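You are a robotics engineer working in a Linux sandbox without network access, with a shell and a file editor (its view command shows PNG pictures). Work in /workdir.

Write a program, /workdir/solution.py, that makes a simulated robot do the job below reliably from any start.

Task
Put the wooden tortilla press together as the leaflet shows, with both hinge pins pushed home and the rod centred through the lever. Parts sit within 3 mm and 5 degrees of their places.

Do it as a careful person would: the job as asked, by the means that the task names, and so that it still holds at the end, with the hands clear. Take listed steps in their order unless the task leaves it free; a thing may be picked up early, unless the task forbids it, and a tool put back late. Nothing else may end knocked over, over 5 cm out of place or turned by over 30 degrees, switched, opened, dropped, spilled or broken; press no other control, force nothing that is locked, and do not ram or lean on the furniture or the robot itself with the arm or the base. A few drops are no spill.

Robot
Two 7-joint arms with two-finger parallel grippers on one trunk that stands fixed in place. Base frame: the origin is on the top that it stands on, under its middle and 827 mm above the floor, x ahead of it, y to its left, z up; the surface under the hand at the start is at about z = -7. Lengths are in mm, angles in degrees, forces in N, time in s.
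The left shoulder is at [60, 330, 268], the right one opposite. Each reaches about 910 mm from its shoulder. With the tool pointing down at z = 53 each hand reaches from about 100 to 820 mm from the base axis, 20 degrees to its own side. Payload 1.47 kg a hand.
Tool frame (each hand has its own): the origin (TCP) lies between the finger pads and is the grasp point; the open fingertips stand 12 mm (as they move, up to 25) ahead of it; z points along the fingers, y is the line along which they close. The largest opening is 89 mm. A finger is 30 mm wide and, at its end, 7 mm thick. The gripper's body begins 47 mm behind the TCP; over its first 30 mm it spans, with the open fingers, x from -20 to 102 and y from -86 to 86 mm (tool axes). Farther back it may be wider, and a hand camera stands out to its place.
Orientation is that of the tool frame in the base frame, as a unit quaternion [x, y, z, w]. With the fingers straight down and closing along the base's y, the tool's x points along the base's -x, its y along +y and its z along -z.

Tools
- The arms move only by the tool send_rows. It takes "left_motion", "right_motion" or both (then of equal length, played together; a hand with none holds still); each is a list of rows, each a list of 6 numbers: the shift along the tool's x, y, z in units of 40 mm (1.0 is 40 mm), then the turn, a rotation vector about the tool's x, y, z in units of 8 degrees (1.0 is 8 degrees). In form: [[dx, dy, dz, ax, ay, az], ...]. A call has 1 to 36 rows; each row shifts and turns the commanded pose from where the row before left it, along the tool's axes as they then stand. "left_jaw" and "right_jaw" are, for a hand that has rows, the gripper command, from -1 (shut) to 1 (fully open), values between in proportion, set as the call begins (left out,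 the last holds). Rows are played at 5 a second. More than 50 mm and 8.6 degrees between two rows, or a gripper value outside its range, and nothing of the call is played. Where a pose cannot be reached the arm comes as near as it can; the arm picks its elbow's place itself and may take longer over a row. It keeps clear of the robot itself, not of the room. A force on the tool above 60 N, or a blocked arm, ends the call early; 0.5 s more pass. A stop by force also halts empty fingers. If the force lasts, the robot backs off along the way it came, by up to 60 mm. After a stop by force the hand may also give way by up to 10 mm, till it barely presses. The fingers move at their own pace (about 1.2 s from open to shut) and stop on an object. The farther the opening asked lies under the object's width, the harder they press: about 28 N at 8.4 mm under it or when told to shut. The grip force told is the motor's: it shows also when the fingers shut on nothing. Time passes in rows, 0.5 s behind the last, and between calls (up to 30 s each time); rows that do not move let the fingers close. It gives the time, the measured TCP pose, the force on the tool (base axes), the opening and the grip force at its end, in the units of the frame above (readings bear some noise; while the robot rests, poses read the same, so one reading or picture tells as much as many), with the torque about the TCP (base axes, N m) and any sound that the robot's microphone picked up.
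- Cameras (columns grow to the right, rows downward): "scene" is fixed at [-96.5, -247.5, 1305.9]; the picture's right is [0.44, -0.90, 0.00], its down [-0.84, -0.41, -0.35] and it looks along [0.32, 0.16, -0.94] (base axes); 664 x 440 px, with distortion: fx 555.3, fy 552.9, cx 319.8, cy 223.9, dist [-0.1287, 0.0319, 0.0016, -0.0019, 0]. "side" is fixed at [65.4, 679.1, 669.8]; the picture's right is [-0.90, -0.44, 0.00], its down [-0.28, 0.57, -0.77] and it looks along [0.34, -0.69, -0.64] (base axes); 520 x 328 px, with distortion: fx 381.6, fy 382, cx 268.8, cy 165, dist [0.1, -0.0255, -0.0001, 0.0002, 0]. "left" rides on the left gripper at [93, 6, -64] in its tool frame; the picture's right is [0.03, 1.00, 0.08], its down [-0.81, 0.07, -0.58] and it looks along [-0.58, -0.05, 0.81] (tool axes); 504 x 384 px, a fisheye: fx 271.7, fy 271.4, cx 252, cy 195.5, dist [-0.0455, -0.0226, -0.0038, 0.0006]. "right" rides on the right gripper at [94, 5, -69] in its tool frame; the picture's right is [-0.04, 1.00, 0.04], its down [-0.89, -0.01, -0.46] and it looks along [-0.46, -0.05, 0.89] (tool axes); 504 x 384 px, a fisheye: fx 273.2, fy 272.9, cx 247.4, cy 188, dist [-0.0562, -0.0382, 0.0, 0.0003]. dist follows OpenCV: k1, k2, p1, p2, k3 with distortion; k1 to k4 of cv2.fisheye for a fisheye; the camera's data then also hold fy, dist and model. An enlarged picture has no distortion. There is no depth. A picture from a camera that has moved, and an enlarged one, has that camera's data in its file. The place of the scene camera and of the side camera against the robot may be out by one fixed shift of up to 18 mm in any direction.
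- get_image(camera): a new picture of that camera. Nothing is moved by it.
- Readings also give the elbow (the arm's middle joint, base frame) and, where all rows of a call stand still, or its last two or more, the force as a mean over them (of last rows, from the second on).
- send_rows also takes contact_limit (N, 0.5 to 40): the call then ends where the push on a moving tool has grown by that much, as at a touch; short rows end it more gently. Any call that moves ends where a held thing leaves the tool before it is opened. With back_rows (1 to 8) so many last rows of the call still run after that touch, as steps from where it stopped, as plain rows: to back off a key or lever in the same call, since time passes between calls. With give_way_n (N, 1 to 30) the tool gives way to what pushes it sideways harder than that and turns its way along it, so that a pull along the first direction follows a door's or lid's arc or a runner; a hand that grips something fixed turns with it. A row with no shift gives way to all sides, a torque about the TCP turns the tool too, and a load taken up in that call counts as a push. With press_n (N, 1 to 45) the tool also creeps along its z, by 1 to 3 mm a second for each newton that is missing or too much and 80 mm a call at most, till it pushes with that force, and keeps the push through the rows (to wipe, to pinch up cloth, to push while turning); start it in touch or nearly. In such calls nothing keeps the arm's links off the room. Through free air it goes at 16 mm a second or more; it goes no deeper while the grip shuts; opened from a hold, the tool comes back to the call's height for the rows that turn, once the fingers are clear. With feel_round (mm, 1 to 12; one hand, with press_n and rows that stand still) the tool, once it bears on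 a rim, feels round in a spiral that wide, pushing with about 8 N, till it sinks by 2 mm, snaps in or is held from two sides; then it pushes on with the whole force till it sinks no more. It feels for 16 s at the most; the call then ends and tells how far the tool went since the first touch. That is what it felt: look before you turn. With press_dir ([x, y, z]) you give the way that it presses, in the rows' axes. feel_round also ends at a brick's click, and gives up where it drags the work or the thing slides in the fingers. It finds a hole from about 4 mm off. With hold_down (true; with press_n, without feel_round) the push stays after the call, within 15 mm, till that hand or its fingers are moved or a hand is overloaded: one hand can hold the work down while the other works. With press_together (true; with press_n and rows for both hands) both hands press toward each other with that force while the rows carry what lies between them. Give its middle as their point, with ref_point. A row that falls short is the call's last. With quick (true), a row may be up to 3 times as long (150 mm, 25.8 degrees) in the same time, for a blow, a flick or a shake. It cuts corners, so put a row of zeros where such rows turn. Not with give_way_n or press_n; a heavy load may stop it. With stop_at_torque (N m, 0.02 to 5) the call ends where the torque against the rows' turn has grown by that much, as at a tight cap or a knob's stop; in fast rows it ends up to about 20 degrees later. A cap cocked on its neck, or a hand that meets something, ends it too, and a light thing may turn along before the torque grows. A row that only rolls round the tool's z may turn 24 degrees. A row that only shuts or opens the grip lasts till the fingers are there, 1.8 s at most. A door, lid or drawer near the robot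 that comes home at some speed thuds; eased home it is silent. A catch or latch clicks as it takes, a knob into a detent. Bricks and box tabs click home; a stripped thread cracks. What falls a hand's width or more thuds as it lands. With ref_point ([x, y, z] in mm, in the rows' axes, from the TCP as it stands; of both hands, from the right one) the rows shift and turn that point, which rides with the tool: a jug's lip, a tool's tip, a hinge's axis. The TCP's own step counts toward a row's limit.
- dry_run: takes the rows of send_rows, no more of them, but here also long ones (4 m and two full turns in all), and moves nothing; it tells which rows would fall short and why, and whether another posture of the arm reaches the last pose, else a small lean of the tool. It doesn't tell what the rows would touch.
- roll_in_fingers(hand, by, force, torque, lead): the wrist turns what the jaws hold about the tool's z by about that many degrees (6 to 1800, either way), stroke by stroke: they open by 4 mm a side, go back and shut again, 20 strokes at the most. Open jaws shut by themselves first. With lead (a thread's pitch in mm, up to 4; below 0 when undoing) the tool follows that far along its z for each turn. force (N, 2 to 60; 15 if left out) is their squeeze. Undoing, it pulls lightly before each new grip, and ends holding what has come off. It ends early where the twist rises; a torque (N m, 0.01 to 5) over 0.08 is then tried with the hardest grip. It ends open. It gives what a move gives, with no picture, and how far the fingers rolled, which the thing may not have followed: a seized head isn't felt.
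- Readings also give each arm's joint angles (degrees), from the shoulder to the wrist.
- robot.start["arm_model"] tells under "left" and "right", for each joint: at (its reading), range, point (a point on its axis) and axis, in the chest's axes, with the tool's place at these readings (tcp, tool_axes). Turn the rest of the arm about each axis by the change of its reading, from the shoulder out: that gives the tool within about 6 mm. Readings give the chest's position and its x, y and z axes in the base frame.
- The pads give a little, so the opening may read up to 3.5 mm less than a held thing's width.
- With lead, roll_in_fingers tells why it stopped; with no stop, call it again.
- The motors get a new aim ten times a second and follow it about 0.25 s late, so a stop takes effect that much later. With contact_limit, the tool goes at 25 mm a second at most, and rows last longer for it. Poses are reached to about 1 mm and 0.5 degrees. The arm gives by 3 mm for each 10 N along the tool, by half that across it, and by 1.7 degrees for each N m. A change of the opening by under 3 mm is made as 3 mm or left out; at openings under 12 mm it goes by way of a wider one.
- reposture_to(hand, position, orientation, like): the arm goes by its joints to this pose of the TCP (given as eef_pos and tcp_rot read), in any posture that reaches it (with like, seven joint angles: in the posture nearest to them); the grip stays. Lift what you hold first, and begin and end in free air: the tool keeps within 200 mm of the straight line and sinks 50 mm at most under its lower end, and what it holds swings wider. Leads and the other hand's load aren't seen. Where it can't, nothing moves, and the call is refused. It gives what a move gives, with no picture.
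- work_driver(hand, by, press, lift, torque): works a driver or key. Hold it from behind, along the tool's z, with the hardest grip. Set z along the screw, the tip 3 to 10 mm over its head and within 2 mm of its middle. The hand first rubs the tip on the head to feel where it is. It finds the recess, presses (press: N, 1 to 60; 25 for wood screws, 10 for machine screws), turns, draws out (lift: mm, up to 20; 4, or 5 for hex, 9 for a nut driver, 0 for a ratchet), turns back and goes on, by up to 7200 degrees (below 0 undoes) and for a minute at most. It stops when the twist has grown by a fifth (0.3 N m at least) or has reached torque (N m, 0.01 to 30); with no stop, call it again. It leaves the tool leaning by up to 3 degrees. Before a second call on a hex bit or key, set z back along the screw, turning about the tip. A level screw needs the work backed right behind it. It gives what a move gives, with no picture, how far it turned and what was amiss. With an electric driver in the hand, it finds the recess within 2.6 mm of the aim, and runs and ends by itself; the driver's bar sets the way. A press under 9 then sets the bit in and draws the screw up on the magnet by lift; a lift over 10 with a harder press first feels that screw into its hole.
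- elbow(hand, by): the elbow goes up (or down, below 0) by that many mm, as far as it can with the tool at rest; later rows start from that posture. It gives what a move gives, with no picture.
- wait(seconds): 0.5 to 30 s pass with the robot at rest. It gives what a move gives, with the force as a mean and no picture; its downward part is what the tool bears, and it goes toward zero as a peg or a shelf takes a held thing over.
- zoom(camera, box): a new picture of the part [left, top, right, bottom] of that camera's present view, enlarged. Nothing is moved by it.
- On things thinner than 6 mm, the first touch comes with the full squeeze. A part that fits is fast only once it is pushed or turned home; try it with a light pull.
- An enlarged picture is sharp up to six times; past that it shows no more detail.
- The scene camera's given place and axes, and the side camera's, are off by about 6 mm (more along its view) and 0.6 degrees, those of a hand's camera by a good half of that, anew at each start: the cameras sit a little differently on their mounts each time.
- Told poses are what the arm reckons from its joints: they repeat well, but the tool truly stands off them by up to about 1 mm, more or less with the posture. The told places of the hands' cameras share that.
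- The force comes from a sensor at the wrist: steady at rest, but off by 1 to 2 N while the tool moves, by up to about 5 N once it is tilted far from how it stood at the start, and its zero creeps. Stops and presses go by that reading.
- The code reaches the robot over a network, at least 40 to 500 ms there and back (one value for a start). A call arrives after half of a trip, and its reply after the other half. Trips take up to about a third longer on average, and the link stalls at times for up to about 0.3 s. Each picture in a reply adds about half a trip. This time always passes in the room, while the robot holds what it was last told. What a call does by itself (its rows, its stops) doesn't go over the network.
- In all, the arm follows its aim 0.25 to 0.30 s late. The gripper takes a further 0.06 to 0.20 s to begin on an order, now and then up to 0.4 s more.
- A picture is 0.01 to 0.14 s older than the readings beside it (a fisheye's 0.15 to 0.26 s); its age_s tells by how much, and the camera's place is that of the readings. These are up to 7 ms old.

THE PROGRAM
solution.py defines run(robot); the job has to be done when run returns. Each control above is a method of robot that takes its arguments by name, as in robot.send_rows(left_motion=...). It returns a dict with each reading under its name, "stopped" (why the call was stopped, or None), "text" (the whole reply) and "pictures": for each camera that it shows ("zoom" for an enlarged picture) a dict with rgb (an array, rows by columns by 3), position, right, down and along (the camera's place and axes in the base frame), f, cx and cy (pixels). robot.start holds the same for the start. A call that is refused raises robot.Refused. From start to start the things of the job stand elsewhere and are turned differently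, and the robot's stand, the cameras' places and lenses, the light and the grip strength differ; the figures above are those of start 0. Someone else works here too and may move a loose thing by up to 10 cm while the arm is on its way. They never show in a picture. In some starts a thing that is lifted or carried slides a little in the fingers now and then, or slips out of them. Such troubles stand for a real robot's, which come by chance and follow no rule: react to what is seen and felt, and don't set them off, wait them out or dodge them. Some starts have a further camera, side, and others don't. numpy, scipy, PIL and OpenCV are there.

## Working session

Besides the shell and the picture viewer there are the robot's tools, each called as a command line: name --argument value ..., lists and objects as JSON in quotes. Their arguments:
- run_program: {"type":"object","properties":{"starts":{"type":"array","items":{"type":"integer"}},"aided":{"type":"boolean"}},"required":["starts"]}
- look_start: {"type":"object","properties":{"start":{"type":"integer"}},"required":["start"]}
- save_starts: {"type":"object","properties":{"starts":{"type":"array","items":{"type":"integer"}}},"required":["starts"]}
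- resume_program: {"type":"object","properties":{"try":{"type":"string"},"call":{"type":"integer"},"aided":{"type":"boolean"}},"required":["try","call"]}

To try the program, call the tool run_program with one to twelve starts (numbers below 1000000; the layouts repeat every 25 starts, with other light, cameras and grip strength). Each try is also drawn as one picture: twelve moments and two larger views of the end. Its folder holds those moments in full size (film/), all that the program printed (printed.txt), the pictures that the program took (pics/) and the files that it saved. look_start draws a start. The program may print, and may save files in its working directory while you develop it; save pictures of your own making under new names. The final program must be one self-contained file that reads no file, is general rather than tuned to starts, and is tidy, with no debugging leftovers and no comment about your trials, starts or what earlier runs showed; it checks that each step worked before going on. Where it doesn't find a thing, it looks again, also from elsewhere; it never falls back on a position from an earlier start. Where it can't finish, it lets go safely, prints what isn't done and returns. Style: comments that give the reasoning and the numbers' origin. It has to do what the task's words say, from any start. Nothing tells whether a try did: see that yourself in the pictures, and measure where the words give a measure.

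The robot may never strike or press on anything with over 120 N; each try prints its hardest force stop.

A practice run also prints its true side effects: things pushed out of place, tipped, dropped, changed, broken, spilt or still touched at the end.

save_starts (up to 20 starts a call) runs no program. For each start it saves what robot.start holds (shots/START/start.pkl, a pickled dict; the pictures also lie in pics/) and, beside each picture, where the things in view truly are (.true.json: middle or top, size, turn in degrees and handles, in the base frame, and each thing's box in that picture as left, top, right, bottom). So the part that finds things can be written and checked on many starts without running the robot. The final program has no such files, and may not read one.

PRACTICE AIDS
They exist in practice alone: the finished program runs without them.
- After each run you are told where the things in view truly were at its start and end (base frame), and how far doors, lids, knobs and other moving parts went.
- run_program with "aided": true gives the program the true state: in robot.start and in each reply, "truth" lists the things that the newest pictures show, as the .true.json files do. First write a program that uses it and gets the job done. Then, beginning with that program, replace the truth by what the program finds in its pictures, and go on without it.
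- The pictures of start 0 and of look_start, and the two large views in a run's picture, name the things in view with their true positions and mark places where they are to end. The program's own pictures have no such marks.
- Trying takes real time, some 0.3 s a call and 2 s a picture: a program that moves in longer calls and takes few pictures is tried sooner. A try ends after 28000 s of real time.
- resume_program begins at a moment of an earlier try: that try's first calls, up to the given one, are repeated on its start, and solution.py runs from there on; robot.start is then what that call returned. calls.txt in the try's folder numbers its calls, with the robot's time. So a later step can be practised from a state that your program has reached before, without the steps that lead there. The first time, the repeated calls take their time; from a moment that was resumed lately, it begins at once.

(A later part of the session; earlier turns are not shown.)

```bash
cd /workdir && cat src/h_job.py
```

```text
# ---------------------------------------------------------------------------
# The job
# ---------------------------------------------------------------------------

# Limits in mm sideways, mm in height (which is seen less well) and degrees; the task's are 3 mm and 5 degrees.
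SEATED = np.array([1.7, 2.5, 3.5])  # for a part that has just been put in
IN_PLACE = np.array([2.4, 3, 4.5])  # later on, when the others have shifted it in its play
MOST_MOVES, MOST_SETBACKS = 24, 10  # for each step of the leaflet


def landmarks(things, near=None, within=np.inf):
    """Some points on things' edges as seen from above, and the radius of a ball round them."""
    T = things[0].T
    points = carry(T, Group(things).outline(carry(inv(T), T[:3, 3] + 500 * Z))[:, :3])
    if near is not None:
        points = points[np.linalg.norm(points - near, axis=1) < within]
    points = points[::max(1, len(points) // 60)]
    return points, ball(points, 25)[1]


def seat_mouth(goal, part):
    """The point of a part at its goal, in its own frame, where it has to fit closely."""
    boxes = part.shape.boxes
    if part.kind == "plate":
        return boxes[1].mean(0)
    if part.kind == "lever":
        return np.array([0, boxes[0, 0, 1] + 13, 0])
    way = unit(goal.run)
    return way * (reach(part.shape, way) + 8) - goal.run


class Job:
    def __init__(self, robot):
        self.robot = robot
        self.hands = [Hand(robot, name) for name in HANDS]
        self.bench = Bench(self.hands)
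        self.hand = self.hands[0]  # the one at work
        self.held = None  # the part in its fingers, with the pose at which it lay
        self.unseen = None  # a part that has been moved and not looked at since
        self.lost = True  # whether the bench has to be surveyed before the next move
        self.suspect = False  # whether the mounted parts have to be inspected before the next move
        self.moves, self.setbacks = Counter(), Counter()  # by the kind of part that was due
        self.surveyed = None  # where the base lay at the last survey
        self.asides = itertools.cycle((0, 35, -30))  # no survey repeats the places of the one before

    # -- getting about ------------------------------------------------------

    def swing(self, hand, q):
        """Go to a posture; tells whether there was a way."""
        try:
            if np.abs(q - hand.q).max() > 12 or max(gap(hand.T, hand.arm.tool_at(q))) > 2:
                for posture in Route(self.bench, hand, q).postures():
                    hand.swing(posture)
        except NoWay:
            note("  NOWAY", hand.name, hand.q.round(), q.round(), traceback.format_exc()[-40:-1])  # dev
            return False
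        return True

    def go_above(self, path, load):
        """Swing to above the first pose of a path, in a posture that suits all of it."""
        bench, hand = self.bench, self.hand
        above = bench.aloft(hand, path[0], load)
        for postures, _ in itertools.islice(bench.postures(hand, [above] + path, bench.solids()), 4):
            if self.swing(hand, postures[0]) and hand.reaches(path):
                return postures
        hand.refused.append(above)
        raise NoWay("out of reach")

    def rise(self, hand):
        above = self.bench.aloft(hand, hand.aim, hand.load)
        if above[2, 3] > hand.aim[2, 3] + 3:
            hand.glide(above)

    def lift(self):
        """Lift the load; where there is room, slanting away from the table's edge, lest it fall over that."""
        bench, hand = self.bench, self.hand
        inward = bench.inward(hand.aim[:3, 3])
        path = list(np.linspace(raised(hand.aim, 8), pose(at=inward) @ bench.aloft(hand, hand.aim, hand.load), 16))
        solids = np.concatenate([hand.solids(T, hand.width, hand.load) for T in path])
        if np.linalg.norm(inward) > 20 and clearance(solids, bench.solids(), 5) > 4 and hand.reaches(path[::15]):
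            hand.glide(path[0])
            hand.glide(path[-1])
        self.rise(hand)

    def use(self, hand):
        """Let one hand have the table to itself: the other waits out to its side."""
        def park(hand):
            self.rise(hand)
            return self.swing(hand, hand.parked)

        other = self.bench.other(hand)
        if not park(other) and not (park(hand) and park(other)):  # it may be hemmed in
            raise NoWay("an arm cannot get out of the way")
        self.hand = hand

    # -- looking ------------------------------------------------------------

    def overview(self, hand, aside):
        """Views of a hand's half of the table from 400 mm, overlapping by two thirds. The far
        row is seen leaning outward and the near row inward, which keeps the arm within its reach."""
        self.use(hand)
        hand.jaws(Hand.OPEN)
        views = []
        for row, (x, tilt) in enumerate(((210, 8), (375, 0), (540, -12))):
            for y in (360, 220, 75)[::(-1) ** row]:
                target = np.array([x + aside, hand.side * (y - aside), 0])
                T = turn(Y, tilt) @ turn(X, -8 * hand.side) @ turn(Z, 90 * hand.side) @ DOWN
                T[:3, 3] = target - T[:3, :3] @ (400 * turn(Y, -18)[:3, 2] + hand.mount[:3, 3])
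                postures, _ = self.bench.posture(hand, [T], self.bench.solids())
                if postures is not None and self.swing(hand, postures[0]):
                    hand.rest()
                    if not hand.calibrated:
                        hand.calibrate()
                    views += hand.views(target, 225)
        return views

    def survey(self):
        """Find everything on the table anew; what is missing is looked for from other places too."""
        overviews = []
        for _ in range(2):
            aside = next(self.asides)
            overviews += [self.overview(hand, aside) for hand in (self.hand, self.bench.other(self.hand))]
            keep_survey(self, overviews)  # dev
            missing = Stocktaking(self.bench, overviews).run()
            note("SURVEY", len(overviews), "missing", missing)  # dev
            if not missing:
                break
        if set(missing) - set(KIT):
            raise Lost(f"the {missing[0]} is nowhere to be seen")
        self.lost, self.unseen, self.surveyed = False, None, self.bench.base.T

    def look(self, points, radius, liked, without):
        """Views of some points from two well-spaced places."""
        hand, views = self.hand, []
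        hand.jaws(Hand.OPEN)
        for _ in range(2):
            places = self.bench.viewpoints(hand, points, radius, liked, [view.T[:3, 3] for view in views],
                                           self.bench.things(without))
            if not any(self.swing(hand, q) for q in itertools.islice(places, 8)):
                raise Lost("no place to look from")
            hand.rest()
            views += hand.views(ball(points)[0], radius)
        return views

    def refit(self, part, views, doubt=3.0, guesses=(), seat=None):
        """Correct a part's pose from views, trying other `guesses` of it too. Heights are told poorly
        from above, so a part that fits about as well when level with its `seat` is taken to be so."""
        others, length = self.bench.things([part]), np.ptp(part.shape.boxes, axis=(0, 1)).max()

        def attempt(T, doubt):
            return fit_firmly(part.shape, T, views,
                              freedom(T, pose(), (doubt, doubt, 0.7), np.array([20, 20, 60 * doubt]) / length),
                              freedom(T, pose(), doubt, 70 * doubt / length), others)

        found = max((attempt(T, doubt) for T in [part.T, *guesses]),  # a lever's bore, if on top, is plain to see
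                    key=lambda f: f.score - 0.04 * abs(f.T[2, 0]) * (part.kind == "lever"))
        if part.kind in ROUND:
            slid = attempt(lengthwise(part.shape, found.T, views, others), 1.0 if part.kind == "rod" else 3.0)
            found = slid if part.kind == "rod" or slid.score > found.score else found
        if seat:
            T, play = self.bench.lodged(part.kind, found.T, seat), 0.6 * (part.kind == "rod")
            if part.kind in ROUND:
                T = self.bench.lodged(part.kind, lengthwise(part.shape, T, views, others), seat)
            level = fit(part.shape, T, views, freedom(T, T, (1.2, 1.2, play), (0, play, 70 / length + play)), others)
            note("  level", round(level.score, 2), offset(T, level.T), "free", round(found.score, 2), offset(T, found.T))  # dev
            found = level if level.score > found.score - 0.1 else found
        note("refit", part.kind, len(views), round(found.score, 2), round(found.paint, 2), offset(part.T, found.T))  # dev
        show("refit", views, [part.at(found.T)], others)  # dev
        if found.score < FOUND or found.paint < PAINTED - 0.6 * (found.score > 0.6):  # glare may wash it out
            self.bench.doubted.append(part.at(part.T))
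            raise Lost(f"the {part.kind} is not where it was")
        part.T = upright(part.kind, found.T)

    def refit_press(self, views, about, doubt=3.0):
        """Correct the pose of the base, and all that is mounted on it, from views. As the parts
        shift in their play, the base alone has the last word where two views show it."""
        bench = self.bench

        def attempt(things, doubt):
            T = bench.base.T
            height = doubt / 2 if len(views) > 1 else 0.15  # one view hardly tells it
            return fit(Group(things), T, views, freedom(T, pose(), (doubt, doubt, height), (0, 0, doubt / 4)),
                       bench.things(things), carry(inv(T), about), most=450)

        found = attempt(bench.press, doubt)
        note("refit press", len(views), round(found.score, 2), offset(pose(bench.base.T[:3, :3], about), found.T @ inv(bench.base.T) @ pose(bench.base.T[:3, :3], about)))  # dev
        show("press", views, [t.at(found.T @ inv(bench.base.T) @ t.T) for t in bench.press], bench.things(bench.press))  # dev
        if found.score < FOUND - 0.1:
            raise Lost("the base is not where it was")
        bench.put_press(found.T)
        found = attempt([bench.base], 1.2)
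        if len(views) > 1 and found.score > FOUND:
            note("  base alone", round(found.score, 2), offset(bench.base.T, found.T))  # dev
            bench.put_press(found.T)
        self.lost |= gap(self.surveyed, bench.base.T)[0] > 5  # the board and all on it may have slid along

    def glance(self, mouth):
        """With a load in hand, refit the press from the part of it that the camera sees nearest to a point."""
        bench, hand = self.bench, self.hand
        eye, T = (hand.T @ hand.mount)[:3, 3], bench.base.T
        points = carry(T, Group(bench.press).outline(carry(inv(T), eye))[::8, :3])
        points = points[~hidden(points, eye, hand.in_sight(hand.T))]
        points = points[[hand.window(hand.T, point, 8)[1] > 0.99 for point in points]]
        distances = np.linalg.norm(points - mouth, axis=1)
        points = points[distances < distances.min(initial=np.inf) + 60]
        note("  glance", len(points))  # dev
        views = hand.views(*ball(points, 15)) if len(points) > 10 else []
        if views:
            self.refit_press(views, mouth, 1.2)

    def refit_load(self):
        """See how the part sits in the fingers, and tell whether that is still about as it was
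        taken. The pads let it sag along their plane and swing about their middle."""
        hand, load = self.hand, self.hand.load
        hand.rest()
        points = carry(hand.T @ load.T, load.shape.outline(carry(inv(load.T), hand.mount[:3, 3]))[:, :3])
        views = hand.views(*((carry(hand.T, (45, 0, 25)), 100) if load.kind in FLAT else ball(points, 14)))
        if load.kind in FLAT:
            views += hand.views(carry(hand.T, (-50, 0, 10)), 80)
        for view in views:
            view.T, view.near = hand.mount, [gripper_in_sight(pose(), hand.width + 1)]
        pads, plumb = shift(z=15), turn(Y, np.degrees(np.arctan2(-hand.T[2, 0], -hand.T[2, 2])))

        def attempt(swing, sag):
            # One view tells distance poorly, so the pose from the grasp stands unless the part has slid.
            T = pose(at=sag * plumb[:3, 2]) @ pads @ turn(Y, swing) @ inv(pads) @ load.T
            return fit_firmly(load.shape, T, views, freedom(T, pose(), (0.3, 0.2, 0.3), 0.2, 0.7),
                              freedom(T, plumb, (0.7, 0.4, 3), (0.5, 3, 0.7), 0.7),
                              about=carry(inv(T), pads[:3, 3]), tolerance=0.4, most=400)

        found = attempt(0, 0)
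        if found.score < FOUND + 0.15:
            found = max([found] + [attempt(swing, sag) for swing in range(-32, 33, 8) for sag in (2, 8)],
                        key=lambda f: f.score - gap(f.T, load.T)[1] / 300)
        note("in hand", load.kind, round(found.score, 2), round(found.size, 3), offset(pads, found.T @ inv(load.T) @ pads))  # dev
        show("hand", views, [load.at(found.T)], [])  # dev
        steady = found.score > FOUND - 0.1 and gap(found.T, load.T)[1] < 10
        if found.score > FOUND - 0.1:
            load.T = found.T
        return steady

    def check(self, part):
        """See where a part has come to lie, and against the base if it was put into a seat."""
        bench, seat = self.bench, self.bench.seat_of(part)
        self.use(self.hand)
        points, radius = landmarks([part])
        views = self.look(points, max(radius, 80), self.hand.aim, [part])
        guesses = []
        if seat:
            self.refit_press(views, part.T[:3, 3])
            T = bench.lodged(part.kind, part.T, seat)
            guesses = [lengthwise(part.shape, T, views, bench.things([part])) if part.kind in ROUND else T]
        self.refit(part, views, guesses=guesses, seat=seat)
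        self.unseen = None
        note("SEEN", part.kind, seat and bench.misfit(part, seat))  # dev

    # -- handling -----------------------------------------------------------

    def take(self, move):
        bench, hand, part, grasp = self.bench, move.hand, move.part, move.grasp
        planned = part.T
        views = self.look(*landmarks([part]), part.T @ grasp.T, [part])
        twins = [turn(X, 180)] * ("post" in part.kind) + [turn(Y, 90), turn(Y, -90)] * (part.kind == "lever")
        self.refit(part, views, guesses=[part.T @ twin for twin in twins])  # from far off they look alike
        if max(gap(nearest_form(part.kind, planned, part.T), part.T)) > 4:
            raise Trouble(f"the {part.kind} lies otherwise than thought")
        pick = part.T @ grasp.T
        self.go_above([pick], part.at(inv(grasp.T)))
        over = extent(part.solids())[1] + 12 - extent(placed(pick, finger_boxes(move.opening)))[0]
        hand.lower(backed(pick, over), move.opening)
        hand.rest()
        last = hand.views(carry(pick, (0, 0, 15)), 55)
        self.refit(part, views + last, 1.0)
        if Evidence(part.shape, part.T, last, 5, bench.things([part])).score(0.9)[0] < FOUND / 2:
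            raise Lost(f"the {part.kind} has been moved")
        pick = part.T @ grasp.T
        hand.glide(backed(pick, over - 7))
        hand.lower(pick)
        hand.jaws(0)
        if not -4 < hand.width - grasp.width < 2:
            hand.jaws(move.opening)
            raise Lost(f"the fingers missed the {part.kind}")
        # The pads centre the part between them; in their plane it stays where it was.
        hand.load = part.at(nudge(offset(hand.T, pick) * [1, 0, 1, 0, 1, 0]) @ inv(grasp.T))
        hand.load_width, self.held = hand.width, part
        bench.loose.remove(part)

    def let_go(self):
        hand, part = self.hand, self.held
        part.T = upright(part.kind, hand.T @ hand.load.T)
        hand.load, self.unseen = None, part
        self.bench.loose.append(part)
        hand.jaws(hand.width + 10)
        hand.glide(backed(hand.aim, 35))
        self.rise(hand)

    @contextlib.contextmanager
    def held_down(self, goal, postures):
        """A pin takes 6 to 14 N and the press slides at about 6, so meanwhile the other
        hand presses it down, giving way sideways so as not to drag it."""
        if goal.seat.kind != "pin":
            yield
            return
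        helper = self.bench.other(self.hand)
        helper.jaws(0)
        for _, q, T in itertools.islice(Planner(self.bench, []).brace(self.hand, goal, postures), 8):
            if self.swing(helper, q) and helper.reaches([T]):
                break
        else:
            self.hand.refused.append(self.hand.arm.tool_at(postures[0]))
            raise NoWay("the other hand cannot hold the press")
        note("BRACE", helper.name, T[:3, 3], round(lean(T)))  # dev
        helper.lower(raised(T, 8))
        helper.press(-Z, 38, 17, give_way_n=2, hold_down=True)
        try:
            if abs(helper.T[2, 3] - T[2, 3]) > 5:
                raise Lost("the other hand missed the press")
            yield
        finally:
            helper.press(-Z, 1, 10, give_way_n=2)
            self.use(self.hand)

    def insert(self, goal, feeling):
        """Move the load along the last stretch to its goal; tells whether it went in."""
        hand, kind = self.hand, self.held.kind
        way, length = unit(goal.run), np.linalg.norm(goal.run)
        start, mouth, inside, end = (goal.T @ pose(at=by * way) @ inv(hand.load.T)
                                     for by in (-length, 4 - length, 14 - length, 0 if kind == "rod" else 2))
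        forward = goal.T[:3, :3] @ way

        def advance(aside):
            if kind == "pin":  # from 9 mm in it is fast, and can be pushed on from behind
                return hand.drive(end, 17) < length - 15
            if kind == "rod":  # once through the post, so is the rod
                return hand.coax(end, 2.5) or (hand.T - start)[:3, 3] @ forward > 30
            for limit in (4, 8, 12):  # passing a chamfer may take more than the first
                hand.glide(aside @ end, 8, contact_limit=limit)
                if (end - hand.T)[:3, 3] @ forward < 5.5:
                    return True
            return False

        # Plate and lever have a millimetre to spare on either side, no chamfer, and tilt in the fingers
        # from about 5 N on. So they touch lightly here and there till they pass.
        for by in (0, 1.3, -1.3, 2.6, -2.6) if kind in FLAT else (0,):
            aside = pose(at=by * goal.T[:3, 0])
            hand.glide(aside @ mouth)
            if kind in FLAT:
                hand.glide(aside @ inside, 3, contact_limit=2)
            if not hand.stopped and advance(aside):
                return True
            if feeling and "post" in kind:  # the other parts would be levered out of the fingers
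                hand.press(forward, 8, 2, feel_round=5)
                if advance(pose(at=(hand.T - mouth)[:3, 3] * (1, 1, 0))):
                    return True
            hand.glide(aside @ mouth, 15)
        hand.glide(start, 15)
        return False

    def transfer(self, move):
        """Bring a part to its goal. A seat is looked at beforehand, while the hand is free to turn."""
        bench, hand, part, goal = self.bench, move.hand, move.part, move.goal
        if not goal.seat:
            if not hand.load:
                self.take(move)
                self.lift()
            return self.set_down(goal)
        on_base, mouth = inv(bench.base.T) @ goal.T, carry(goal.T, seat_mouth(goal, part))
        views = self.look(*landmarks(bench.press, mouth, 110 if part.kind == "plate" else 60),
                          way_in(goal)[0] @ move.grasp.T, bench.press)
        self.refit_press(views, mouth)
        self.take(move)
        if bench.locked(part) or part.kind in FLAT and (bench.misfit(part, goal.seat) < (7, 2.5, 5)).all():  # a shove
            hand.glide(bench.base.T @ on_base @ inv(hand.load.T), 4, contact_limit=4)
            return self.let_go()
        self.lift()

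        def aim(at_seat=True):
            if not self.refit_load():
                raise Trouble(f"the {part.kind} has turned in the fingers")
            if at_seat:
                self.glance(mouth)
            return goal._replace(T=bench.base.T @ on_base)

        postures = self.go_above([T @ inv(hand.load.T) for T in way_in(goal)], hand.load)
        goal = aim()
        hand.lower(way_in(goal)[0] @ inv(hand.load.T))
        with self.held_down(goal, postures):
            for feeling in (False, True):
                if self.insert(aim(part.kind != "plate"), feeling):  # the plate now hides its seat
                    return self.let_go()
            self.rise(hand)
            raise Trouble(f"the {part.kind} does not go in")

    def set_down(self, goal):
        hand = self.hand
        self.go_above([T @ inv(hand.load.T) for T in way_in(goal)], hand.load)
        self.refit_load()
        T = goal.T @ inv(hand.load.T)
        hand.glide(self.bench.aloft(hand, T, hand.load))
        hand.glide(raised(T, 12), 25, contact_limit=6)
        hand.glide(raised(T, -4), 6, contact_limit=4)
        self.let_go()

    def push(self, move):
        """Push a part that is stuck in its bore on with the shut fingers; a pin, till its head bears."""
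        hand, part, goal = self.hand, move.part, move.goal
        start, _, end = path = [T @ move.grasp.T for T in way_in(goal)]
        forward = goal.T[:3, :3] @ unit(goal.run)
        hand.jaws(0)
        with self.held_down(goal, self.go_above(path, part.at(inv(move.grasp.T)))):
            self.unseen = part
            hand.glide(start, 20, contact_limit=3)
            if hand.stopped:
                raise Trouble(f"the fingers came down on the {part.kind}")
            if part.kind == "pin":
                home = hand.drive(pose(at=3 * forward) @ end, 26) < 7
            else:  # the rod's end clings to the fingers, which lift it into line within 8 mm, lest it jam
                lined_up = pose(at=min(0, 15 - (end - start)[:3, 3] @ forward) * forward) @ end
                hand.glide(pose(at=5 * forward) @ start, 10, contact_limit=3)
                home = hand.coax(lined_up, 3) and (gap(lined_up, end)[0] < 0.5 or hand.coax(end, 3))
            part.T = pose(at=-max(0, (end - hand.T)[:3, 3] @ forward) * forward) @ goal.T
            hand.glide(pose(at=-6 * forward) @ hand.aim)
            self.rise(hand)
        if not home:
            raise Trouble(f"the {part.kind} sticks")

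    # -- the leaflet's steps ------------------------------------------------

    def leniency(self, part):
        """A misfit that many moves do not mend is rather in the measurement."""
        return np.clip(0.25 * (self.moves[part.kind] - self.setbacks[part.kind] - 3 * KIT[part.kind]), 0, 1.5)

    def empty(self, seats):
        """The seats that are not filled yet. Loose parts found seated join the press."""
        bench = self.bench
        for part, seat in itertools.product(list(bench.loose), seats):
            if part.kind == seat.kind and (bench.misfit(part, seat) < SEATED + self.leniency(part)).all():
                bench.loose.remove(part)
                bench.press.append(part)
        return [seat for seat in seats if not any(bench.engaged(part, seat) for part in bench.press)]

    def make(self, move):
        note("MOVE", move.part.kind, move.hand.name, round(move.cost, 2), (move.part.T @ move.grasp.T)[:3, 3], "->", move.goal.T[:3, 3], bool(move.goal.seat), "lean", round(lean(move.part.T @ move.grasp.T)), round(lean(move.goal.T @ move.grasp.T)), move.grasp.T[:3, 3], move.grasp.T[:3, 0], move.opening)  # dev
        self.use(move.hand)
        if not move.grasp.width:
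            self.push(move)
        else:
            self.transfer(move)

    def inspect(self):
        """Measure every mounted part; what has left its place counts as loose again."""
        bench, views = self.bench, []
        self.use(self.hand)
        for y in (110, -110):
            points, radius = landmarks(bench.press, carry(bench.base.T, (0, y, 40)), 115)
            views += self.look(points, radius, self.hand.aim, bench.press)
        self.refit_press(views, bench.base.T[:3, 3])
        for part in bench.press[1:]:
            seat = bench.seat_of(part)
            bench.press.remove(part)  # if it is not found, the survey will look for it
            self.refit(part, views, 1.5, seat=seat)
            note("SEEN finally", part.kind, bench.misfit(part, seat))  # dev
            in_place = (bench.misfit(part, seat) < IN_PLACE + self.leniency(part)).all()
            (bench.press if in_place else bench.loose).append(part)
        self.suspect = False

    def work(self):
        """Move by move through the leaflet, starting afresh from what the cameras show after each setback."""
        due = "base"
        while self.moves[due] <= MOST_MOVES:
            try:
                for hand in self.hands:
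                    hand.rest()
                    self.rise(hand)
                whim = 0.5 * max(0, self.setbacks[due] - 1)
                if self.hand.load:  # it would be in the camera's way
                    self.make(Planner(self.bench, [], whim).put_back(self.hand, self.held))
                if self.lost:
                    self.survey()
                if self.unseen:
                    self.check(self.unseen)
                self.suspect |= not self.undone()
                if self.suspect:
                    self.inspect()
                if not self.undone():
                    return
                seats, *_ = self.undone().values()
                whim, due = whim * (seats[0].kind == due), seats[0].kind
                self.moves[due] += 1
                self.make(Planner(self.bench, seats, whim).next_move())
            except Trouble as trouble:
                note("TROUBLE", repr(trouble))  # dev
                self.setbacks[due] += 1
                self.lost |= isinstance(trouble, Lost)
                self.suspect = self.setbacks[due] % 3 == 0
                if self.setbacks[due] > MOST_SETBACKS:
                    raise
        raise Trouble(f"the {due} does not get to its place")

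    def withdraw(self):
        """Leave with empty hands, clear of the work. A load for which no place can be
        planned is lowered where it is, till it bears."""
        hand = self.hand
        with contextlib.suppress(Trouble):
            if hand.load:
                self.rise(hand)
                self.set_down(Planner(self.bench, []).put_back(hand, self.held).goal)
        with contextlib.suppress(Trouble):
            if hand.load:
                lowest = extent(hand.solids(hand.aim, hand.width, hand.load))[0]
                hand.glide(raised(hand.aim, self.bench.table - lowest - 3), 25, contact_limit=4)
                self.let_go()
        for hand in self.hands:
            with contextlib.suppress(Trouble):
                self.rise(hand)

    def undone(self):
        """The steps that are not done, each with its empty seats."""
        steps = leaflet_steps(self.bench.scale)
        return {step: empty for step, seats in steps.items() if (empty := self.empty(seats))}


def run(robot):
    job = Job(robot)
    try:
        job.work()
    except (Trouble, robot.Refused) as trouble:
        print("Giving up:", trouble)
        print("Not done:", "; ".join(job.undone()) or "the last check of the finished press")
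    finally:
        job.withdraw()
    note("DONE", list(job.undone()))  # dev
```

```bash
cd /workdir && cat src/f_hand.py && cat rod.sh seg.sh && cat dev/hooks.py
```

```text
# ---------------------------------------------------------------------------
# One hand: its moves and its camera
# ---------------------------------------------------------------------------

class Trouble(Exception):
    """A step did not go as planned."""


class Lost(Trouble):
    """Something is not where it was thought to be."""


class NoWay(Trouble):
    """An arm cannot get somewhere."""


def rows_between(start, end, count):
    """Rows for a straight move; their units are 40 mm and 8 degrees."""
    poses = [nudge(offset(start, end) * k / count) for k in range(count + 1)]
    return [(offset(a, b) / [40, 40, 40, 8, 8, 8]).tolist() for a, b in zip(poses, poses[1:])]


class Hand:
    OPEN = 89.0

    def __init__(self, robot, name):
        start = robot.start
        self.robot, self.name = robot, name
        self.arm = Arm(start["arm_model"][name], pose(np.array(start["chest axes"]).T, start["chest position"]))
        self.shoulder = self.arm.points[0]
        self.read(start)
        self.aim = self.T
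        self.lens = start["pictures"][name]
        self.mount = inv(self.T) @ camera_pose(self.lens)
        self.told_mounts = [self.mount]
        self.calibrated, self.cast = False, 0.0
        self.load, self.load_width = None, 0.0  # the part in the fingers, posed in the tool frame
        self.refused = []  # tool poses that turned out to be of no use
        self.side = np.sign(self.shoulder[1])
        # Turned out and back so far that the shoulder's motor, which is on each arm's left, is out of the way.
        self.parked = np.array([15 * self.side - 145, -6, 0, 113, 0, 73, 0])
        x, y, z = self.mount[:3, 3]
        # Gripper body, cable box, camera, its bracket and wrist, each with about 4 mm to spare.
        self.body = np.array([box((-24, 35), 55, (-80, -45)), box((-37, 42), 55, (-160, -75)),
                              box((-59, -30), 22, (-122, -76)),
                              box((x - 26, x + 25), (y - 26, y + 26), (z - 42, z + 9)),
                              box((30, x), (y - 22, y + 22), (-150, z - 20)), box(48, 48, (-310, -150))])

    def read(self, reply):
        self.T = pose(Rotation.from_quat(reply[self.name + "_tcp_rot"]).as_matrix(), reply[self.name + "_eef_pos"])
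        self.q = np.array(reply[self.name + "_joint angles"])
        self.width = reply[self.name + "_width"]
        self.force = np.array(reply[self.name + "_ft_force"])
        self.stopped = reply.get("stopped")
        self.reply = reply  # dev

    def solids(self, T, width, load=None):
        solids = placed(T, np.r_[finger_boxes(width), self.body])
        return np.r_[solids, placed(T @ load.T, load.shape.boxes)] if load else solids

    def forearm(self, q):
        """Cubes that cover the wrist's knuckle and the forearm."""
        _, joints, _ = self.arm.forward(q)
        middles = np.linspace(joints[0, 5], joints[0, 3], 5)
        return placed(pose(), box(45, 45, 45) + middles[:, None])

    def bulk(self, postures, width=30):
        """The room that the arm takes in some postures: the gripper's solids, and balls (middle and
        radius) round its column, links and motor housings, sized by where the robot stops itself."""
        tools, at, axis = self.arm.forward(postures)
        at, axis, tcp = at.swapaxes(0, 1), axis.swapaxes(0, 1), tools[:, :3, 3]
        links = [(at[j] - less * axis[j], at[j] + more * axis[j], 63) for j, less, more in ((1, 45, 72), (3, 55, 55), (5, 35, 35))]
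        links += [(at[1] * (1, 1, 0), at[1] - 125 * Z, 77), (at[1] - 100 * Z, at[1], 66), (at[1], at[2], 63),
                  ((at[1] + 2 * at[3]) / 3, at[3], 95), (at[3], at[5], 78),
                  (tcp - 320 * tools[:, :3, 2], tcp - 170 * tools[:, :3, 2], 62)]
        starts, ends, radii = zip(*links)
        balls = np.c_[np.linspace(starts, ends, 5, axis=2).reshape(-1, 3), np.repeat(radii, 5 * len(tools))]
        return balls, np.concatenate([self.solids(T, width)[:-1] for T in tools])

    def obey(self, reply, may_stop=False):
        """Take in a call's reply, and raise what was not meant to happen."""
        self.read(reply)
        if self.stopped:
            self.aim = self.T
        if self.load and self.width < self.load_width - 4:
            self.load = None
            note("SLIP at", self.T[:3, 3])  # dev
            raise Lost("a part slipped out of the fingers")
        if self.stopped and not may_stop:
            raise Lost(self.stopped)

    def swing(self, q):
        """Go by the joints to a posture."""
        T = self.arm.tool_at(q)
        note("  swing", self.name, T[:3, 3].round(), q.round(), "from", self.q.round(), self.reply["time_s"])  # dev
        try:
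            reply = self.robot.reposture_to(hand=self.name, position=T[:3, 3].tolist(), like=q.tolist(),
                                            orientation=Rotation.from_matrix(T[:3, :3]).as_quat().tolist())
        except self.robot.Refused as refusal:
            raise NoWay(str(refusal)) from None
        self.aim = T
        self.obey(reply)

    def reaches(self, path):
        """Whether the robot would pass some poses in straight lines from here."""
        rows = [row for start, end in zip([self.aim] + path, path) for row in rows_between(start, end, 6)]
        reply = self.robot.dry_run(**{self.name + "_motion": rows})
        if "short" in reply["text"]: note("  DRY", reply["text"][-150:])  # dev
        return self.name + " hand would fall short" not in reply

    def send(self, rows, width=None, **options):
        jaw = {} if width is None else {self.name + "_jaw": float(np.clip(2 * width / self.OPEN - 1, -1, 1))}
        self.obey(self.robot.send_rows(**{self.name + "_motion": np.asarray(rows).tolist()}, **jaw, **options),
                  may_stop=bool(options))

    def glide(self, goal, speed=120.0, **options):
        """Move in a straight line at `speed` mm/s. A row lasts 0.2 s, and it adds to the pose
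        last commanded, not to the one reached."""
        start, whole = self.aim, offset(self.aim, goal)
        count = int(np.clip(np.ceil(max(np.linalg.norm(whole[:3]) / (0.2 * speed),
                                        np.linalg.norm(whole[3:]) / 5)), 1, 36))
        self.aim = goal
        self.send(rows_between(start, goal, count), **options)
        if self.stopped:
            gone = offset(start, self.T)[:3] @ whole[:3] / max(whole[:3] @ whole[:3], 1e-6)
            self.aim = start @ nudge(whole * np.r_[[gone] * 3, [np.clip(gone, 0, 1)] * 3])
        note("  glide", self.name[0], whole.round(1), "err", offset(goal, self.T).round(2), "F", self.force, "w", self.width, self.stopped and self.stopped[26:70], self.reply["time_s"])  # dev

    def lower(self, goal, width=None):
        """Go down gently, since something may have been moved into the way."""
        self.glide(goal, 25, width=width, contact_limit=6)
        if gap(self.T, goal)[0] > 3:
            raise Lost("the hand met something")

    def drive(self, goal, most):
        """Push on to a pose with at most about `most` N; gives by how much it fell short. The arm
        yields by a millimetre to every 1.5 N, sideways too, which would cant a pin in its bore.
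        So the aim is led by what the readings lack, and taken back at the end. It also gives
        way to a push from the side, which would wedge the pin."""
        way, idle = unit(goal[:3, 3] - self.aim[:3, 3]), self.force
        for _ in range(30):
            lack, felt = goal[:3, 3] - self.T[:3, 3], self.force - idle
            short, spare = lack @ way, most + felt @ way
            if short < 0.5 or spare < 0:
                break
            aside = lack - short * way
            aside = unit(aside) * np.clip(np.linalg.norm(aside) - 0.6, 0, 0.7)  # poses scatter by 0.6 mm anyway
            aside += (felt - (felt @ way) * way) / 4
            self.glide(pose(at=min(short, 8, 1.5 + spare / 2.5) * way + aside) @ self.aim, 14)
        self.glide(pose(at=-short * way) @ goal, 25)
        return short

    def coax(self, goal, spread):
        """Ease the rod on to a pose; tells whether it got there. Where it sticks, more force would only
        lever the tall posts out. So it touches lightly at places scattered within `spread` mm of its
        way (by the golden angle), which finds the bore and works the lever into line."""
        way = unit(goal[:3, 3] - self.aim[:3, 3])
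        for k in range(14):
            end = pose(at=spread * np.sqrt(k / 13) * carry(turn(way, 137.5 * (k - 1)), -Z)) @ goal
            short = (end - self.aim)[:3, 3] @ way
            if k:
                self.glide(pose(at=-(short + 0.5) * way) @ end, 5)
            self.glide(end, 4, contact_limit=1.8 + k / 10)
            if (end - self.aim)[:3, 3] @ way < 1:
                return True
        return False

    def press(self, way, force, rows, **options):
        """Let the robot press along a direction of the base frame."""
        self.send(np.zeros((rows, 6)), press_n=force, press_dir=(way @ self.T[:3, :3]).tolist(), **options)
        note("  press", self.name[0], force, options, offset(self.aim, self.T).round(1), "F", self.force, self.stopped and self.stopped[26:90], self.reply["time_s"])  # dev
        self.aim = self.T

    def jaws(self, width):
        if abs(width - self.width) > 1:
            self.send(np.zeros((1, 6)), width)
        note("  jaws", round(width, 1), self.width, self.reply[self.name + "_grip_force"], self.force, self.reply["time_s"])  # dev

    def rest(self):
        self.obey(self.robot.wait(seconds=0.5))

    def window(self, T, point, radius):
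        """The box of the fisheye picture that shows a ball round a point, with the tool at T,
        and the share of it that is within the frame."""
        p = carry(inv(T @ self.mount), point)
        if p[2] < 30:
            return None, 0.0
        half = min(radius / p[2], 0.6)
        lens = self.lens
        K = np.array([[lens["f"], 0, lens["cx"]], [0, lens["fy"], lens["cy"]], [0, 0, 1]])
        corners = p[:2] / p[2] + half * np.array([[[-1.0, -1], [1, -1], [-1, 1], [1, 1]]])
        u, v = np.sort(cv2.fisheye.distortPoints(corners, K, np.array(lens["dist"], float))[0], axis=0).T
        wanted = np.array([[u[1], v[1]], [u[2], v[2]]])
        within = np.clip(wanted, 0, lens["rgb"].shape[1::-1])
        return within.ravel().tolist(), np.diff(within, axis=0).prod() / max(np.diff(wanted, axis=0).prod(), 1)

    def zoom(self, point, radius):
        frame, share = self.window(self.T, point, radius)
        if share < 0.3:
            return None
        picture = self.robot.zoom(camera=self.name, box=frame)["pictures"]["zoom"]
        self.told_mounts.append(inv(self.T) @ camera_pose(picture))
        return picture

    def in_sight(self, T):
        """What hides things from the camera with the tool at T."""
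        return [gripper_in_sight(T, self.width)] + ([self.load.at(T @ self.load.T)] if self.load else [])

    def views(self, point, radius):
        """A list with an enlarged view of a ball round a point; empty if that is out of sight."""
        picture = self.zoom(point, radius)
        if picture is None:
            return []
        # The camera's pose is told with more digits than the tool's, so it gives the tool's.
        told = np.mean(self.told_mounts, 0)
        tool = camera_pose(picture) @ inv(pose(Rotation.from_matrix(told[:3, :3]).as_matrix(), told[:3, 3]))
        return [View(picture, tool @ self.mount, self.in_sight(tool), self.cast)]

    def calibrate(self):
        """The camera's told place is up to 9 mm out; the open fingers show where it really
        is, and their grey pads show its colour cast."""
        pictures = [self.zoom(carry(self.T, (0, side * 47, 0)), 33) for side in (-1, 1)]
        views = [View(p, self.mount) for p in pictures if p]
        outline = open_finger_outline(88.7)
        T = fit(outline, pose(), views, freedom(pose(), self.mount, (2.5, 2.5, 5), 0.3), tolerance=0.25).T
        T, score, *_ = fit(outline, T, views, freedom(pose(), self.mount, (0.5, 0.5, 1), 1), tolerance=0.2,
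                           search=False)
        note("calibrate", self.name, round(score, 2), offset(self.mount, inv(T) @ self.mount))  # dev
        if score > 0.6:
            self.mount, self.calibrated = inv(T) @ self.mount, True
            pads = carry(T, list(itertools.product((-8, 0, 8), (-44.3, 44.3), (-15, -5, 5))))
            self.cast = np.median(np.vstack([v.sample(v.pixels(pads))[v.shows(pads)] for v in views]), 0) * (0, 1, 1)
d=${1:-$(ls -dt runs/*/ | head -1)}; grep -vE "swing|jaws|glance|pic |calibrate|base alone" $d/log.txt | awk '/in hand rod/{f=1} f||/MOVE|RESUM|TROUB|Error/' | sed -E 's/ +/ /g; s/\[ /[/g; s/ [a-z]*\): the force.* ([0-9.]*)$/ STOP \1/; s/-0\. /0 /g; s/ 0\. / 0 /g; s/(err \[[^ ]+ [^ ]+ [^ ]+) [^]]*\]/\1]/; s/(glide . \[[^ ]+ [^ ]+ [^ ]+) [^]]*\]/\1]/; s/ None//' | cut -c1-140
#!/bin/bash
awk -v a=$2 -v b=$3 '$1+0>=a && $1+0<=b' $1/log.txt | grep -v ${S:-swing} | sed 's/  */ /g; s/\[ /[/g; s/-0\. /0 /g; s/0\. /0 /g' | cut -c1-170


# ---- dev hooks ----
import os, pickle, time, traceback
np.set_printoptions(suppress=True, linewidth=200, precision=2)
_t0 = time.time(); _n = [0]
def note(*a):
    with open('log.txt', 'a') as f: print(f'{time.time()-_t0:4.0f}', *a, file=f)
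def show(tag, views, things, others):
    ims = []
    for v in views:
        im = (255*(v.rgb/255.)**0.7).astype('u1')
        for t in things:
            L = carry(t.T, t.shape.outline(carry(inv(t.T), v.T[:3, 3]))[:, :3]); L = L[v.shows(L, others + [o for o in things if o is not t])]
            u = np.round(v.pixels(L)).astype(int); im[u[:, 1], u[:, 0]] = (0, 255, 0)
        ims.append(cv2.resize(im, (504, 504)))
    _n[0] += 1
    pickle.dump(dict(tag=tag,views=[dict(rgb=cv2.imencode('.png',v.rgb)[1],T=v.T,f=v.f,cast=v.cast,c=v.centre,near=[(t.kind,t.shape.boxes,t.T) for t in v.near]) for v in views[-4:]],things=[(t.kind,t.T) for t in things],others=[(t.kind,t.T) for t in others],scale=_job[0].bench.scale),open(f'f{_n[0]:03d}.pkl','wb'))
    if ims: cv2.imwrite(f'f{_n[0]:03d}_{tag}.jpg', np.hstack(ims[-4:])[..., ::-1], [cv2.IMWRITE_JPEG_QUALITY, 90]); note('   pic', _n[0])
_run = run; _job = []; _init = Job.__init__
def _init2(self, robot): _job.append(self); _init(self, robot)
Job.__init__ = _init2
def run(robot):
    try: _run(robot)
    except BaseException:
        note(traceback.format_exc()); raise SystemExit('crash, see log')
def keep_survey(job, overviews):
    _n[0] += 1; b = job.bench; views = sum(overviews, [])
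    pickle.dump(dict(tag='survey',sizes=[len(o) for o in overviews],table=b.table,views=[dict(rgb=cv2.imencode('.png',v.rgb)[1],T=v.T,f=v.f,cast=v.cast,c=v.centre,near=[(t.kind,t.shape.boxes,t.T) for t in v.near]) for v in views],things=[(t.kind,t.T) for t in b.press],others=[(t.kind,t.T) for t in b.fixed+b.loose],scale=b.scale),open(f'f{_n[0]:03d}.pkl','wb')); note('   survey pic', _n[0])
    if _n[0] == 1:
        pickle.dump({k: v for k, v in job.robot.start.items()}, open('start.pkl', 'wb'))
_KIND={'press base':'base','short hinge post':'short post','tall lever post':'tall post','hinge pin':'pin','pressing plate':'plate','press lever':'lever','lever rod':'rod','tortilla press board':'board'}
def _truth(robot, cams=('scene',)):
    out = []
    for c in cams:
        tr = robot.get_image(camera=c).get('truth') or []
        if isinstance(tr, dict): tr = tr.get('things') or [x for v in tr.values() for x in (v['things'] if isinstance(v, dict) else v)]
        out += [x for x in tr if x['name'] in _KIND and not any(o['centre'] == x['centre'] and o['name'] == x['name'] for o in out)]
    return out
def _judge(robot):
    tr = _truth(robot, ('scene', _job[0].hand.name))
    b = [x for x in tr if x['name'] == 'press base']
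    if not b: return
    s = b[0]['size'][1] / 270; seats = [t for v in leaflet_steps(s).values() for t in v]
    def errs(d):
        B = pose(at=b[0]['centre']) @ turn(Z, b[0]['yaw'] + d)
        return [(_KIND[x['name']], min(np.linalg.norm((B @ t.T)[:3, 3] - x['centre']) for t in seats if t.kind == _KIND[x['name']])) for x in tr if _KIND[x['name']] in KIT]
    E = min((errs(d) for d in np.linspace(-.5, .5, 11)), key=lambda E: sum(min(e, 5) ** 2 for _, e in E))
    note('JUDGE DONE', len(E), ' '.join(f'{k[:5]} {e:.1f}' for k, e in E))
_withdraw = Job.withdraw
def _withdraw2(self):
    _withdraw(self)
    try: _judge(self.robot)
    except Exception: note(traceback.format_exc())
Job.withdraw = _withdraw2
_keep = keep_survey
def keep_survey(job, overviews):
    _keep(job, overviews)
    try:
        f = f'f{_n[0]:03d}.pkl'; D = pickle.load(open(f, 'rb')); D['truth'] = _truth(job.robot); pickle.dump(D, open(f, 'wb')); _tr[:] = D['truth']
    except Exception: note(traceback.format_exc())
import fcntl
_Stock = Stocktaking; _tr = []
class Stocktaking:
    def __init__(self, *a): self.a = a
    def run(self):
        while True:
            for k in range(3):
                with open(f'/tmp/stock{k}.lock', 'w') as f:
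                    try: fcntl.flock(f, fcntl.LOCK_EX | fcntl.LOCK_NB)
                    except OSError: continue
                    r = _Stock(*self.a).run()
                    for t in self.a[0].loose:
                        e = min([np.linalg.norm(t.T[:3, 3] - x['centre']) for x in _tr if _KIND[x['name']] == t.kind], default=-1)
                        if e > 4.5: note('SURVEY ERR', t.kind, t.T[:3, 3], round(e, 1), [x['centre'] for x in _tr if _KIND[x['name']] == t.kind])
                    return r
            __import__('select').select([], [], [], 1)
```

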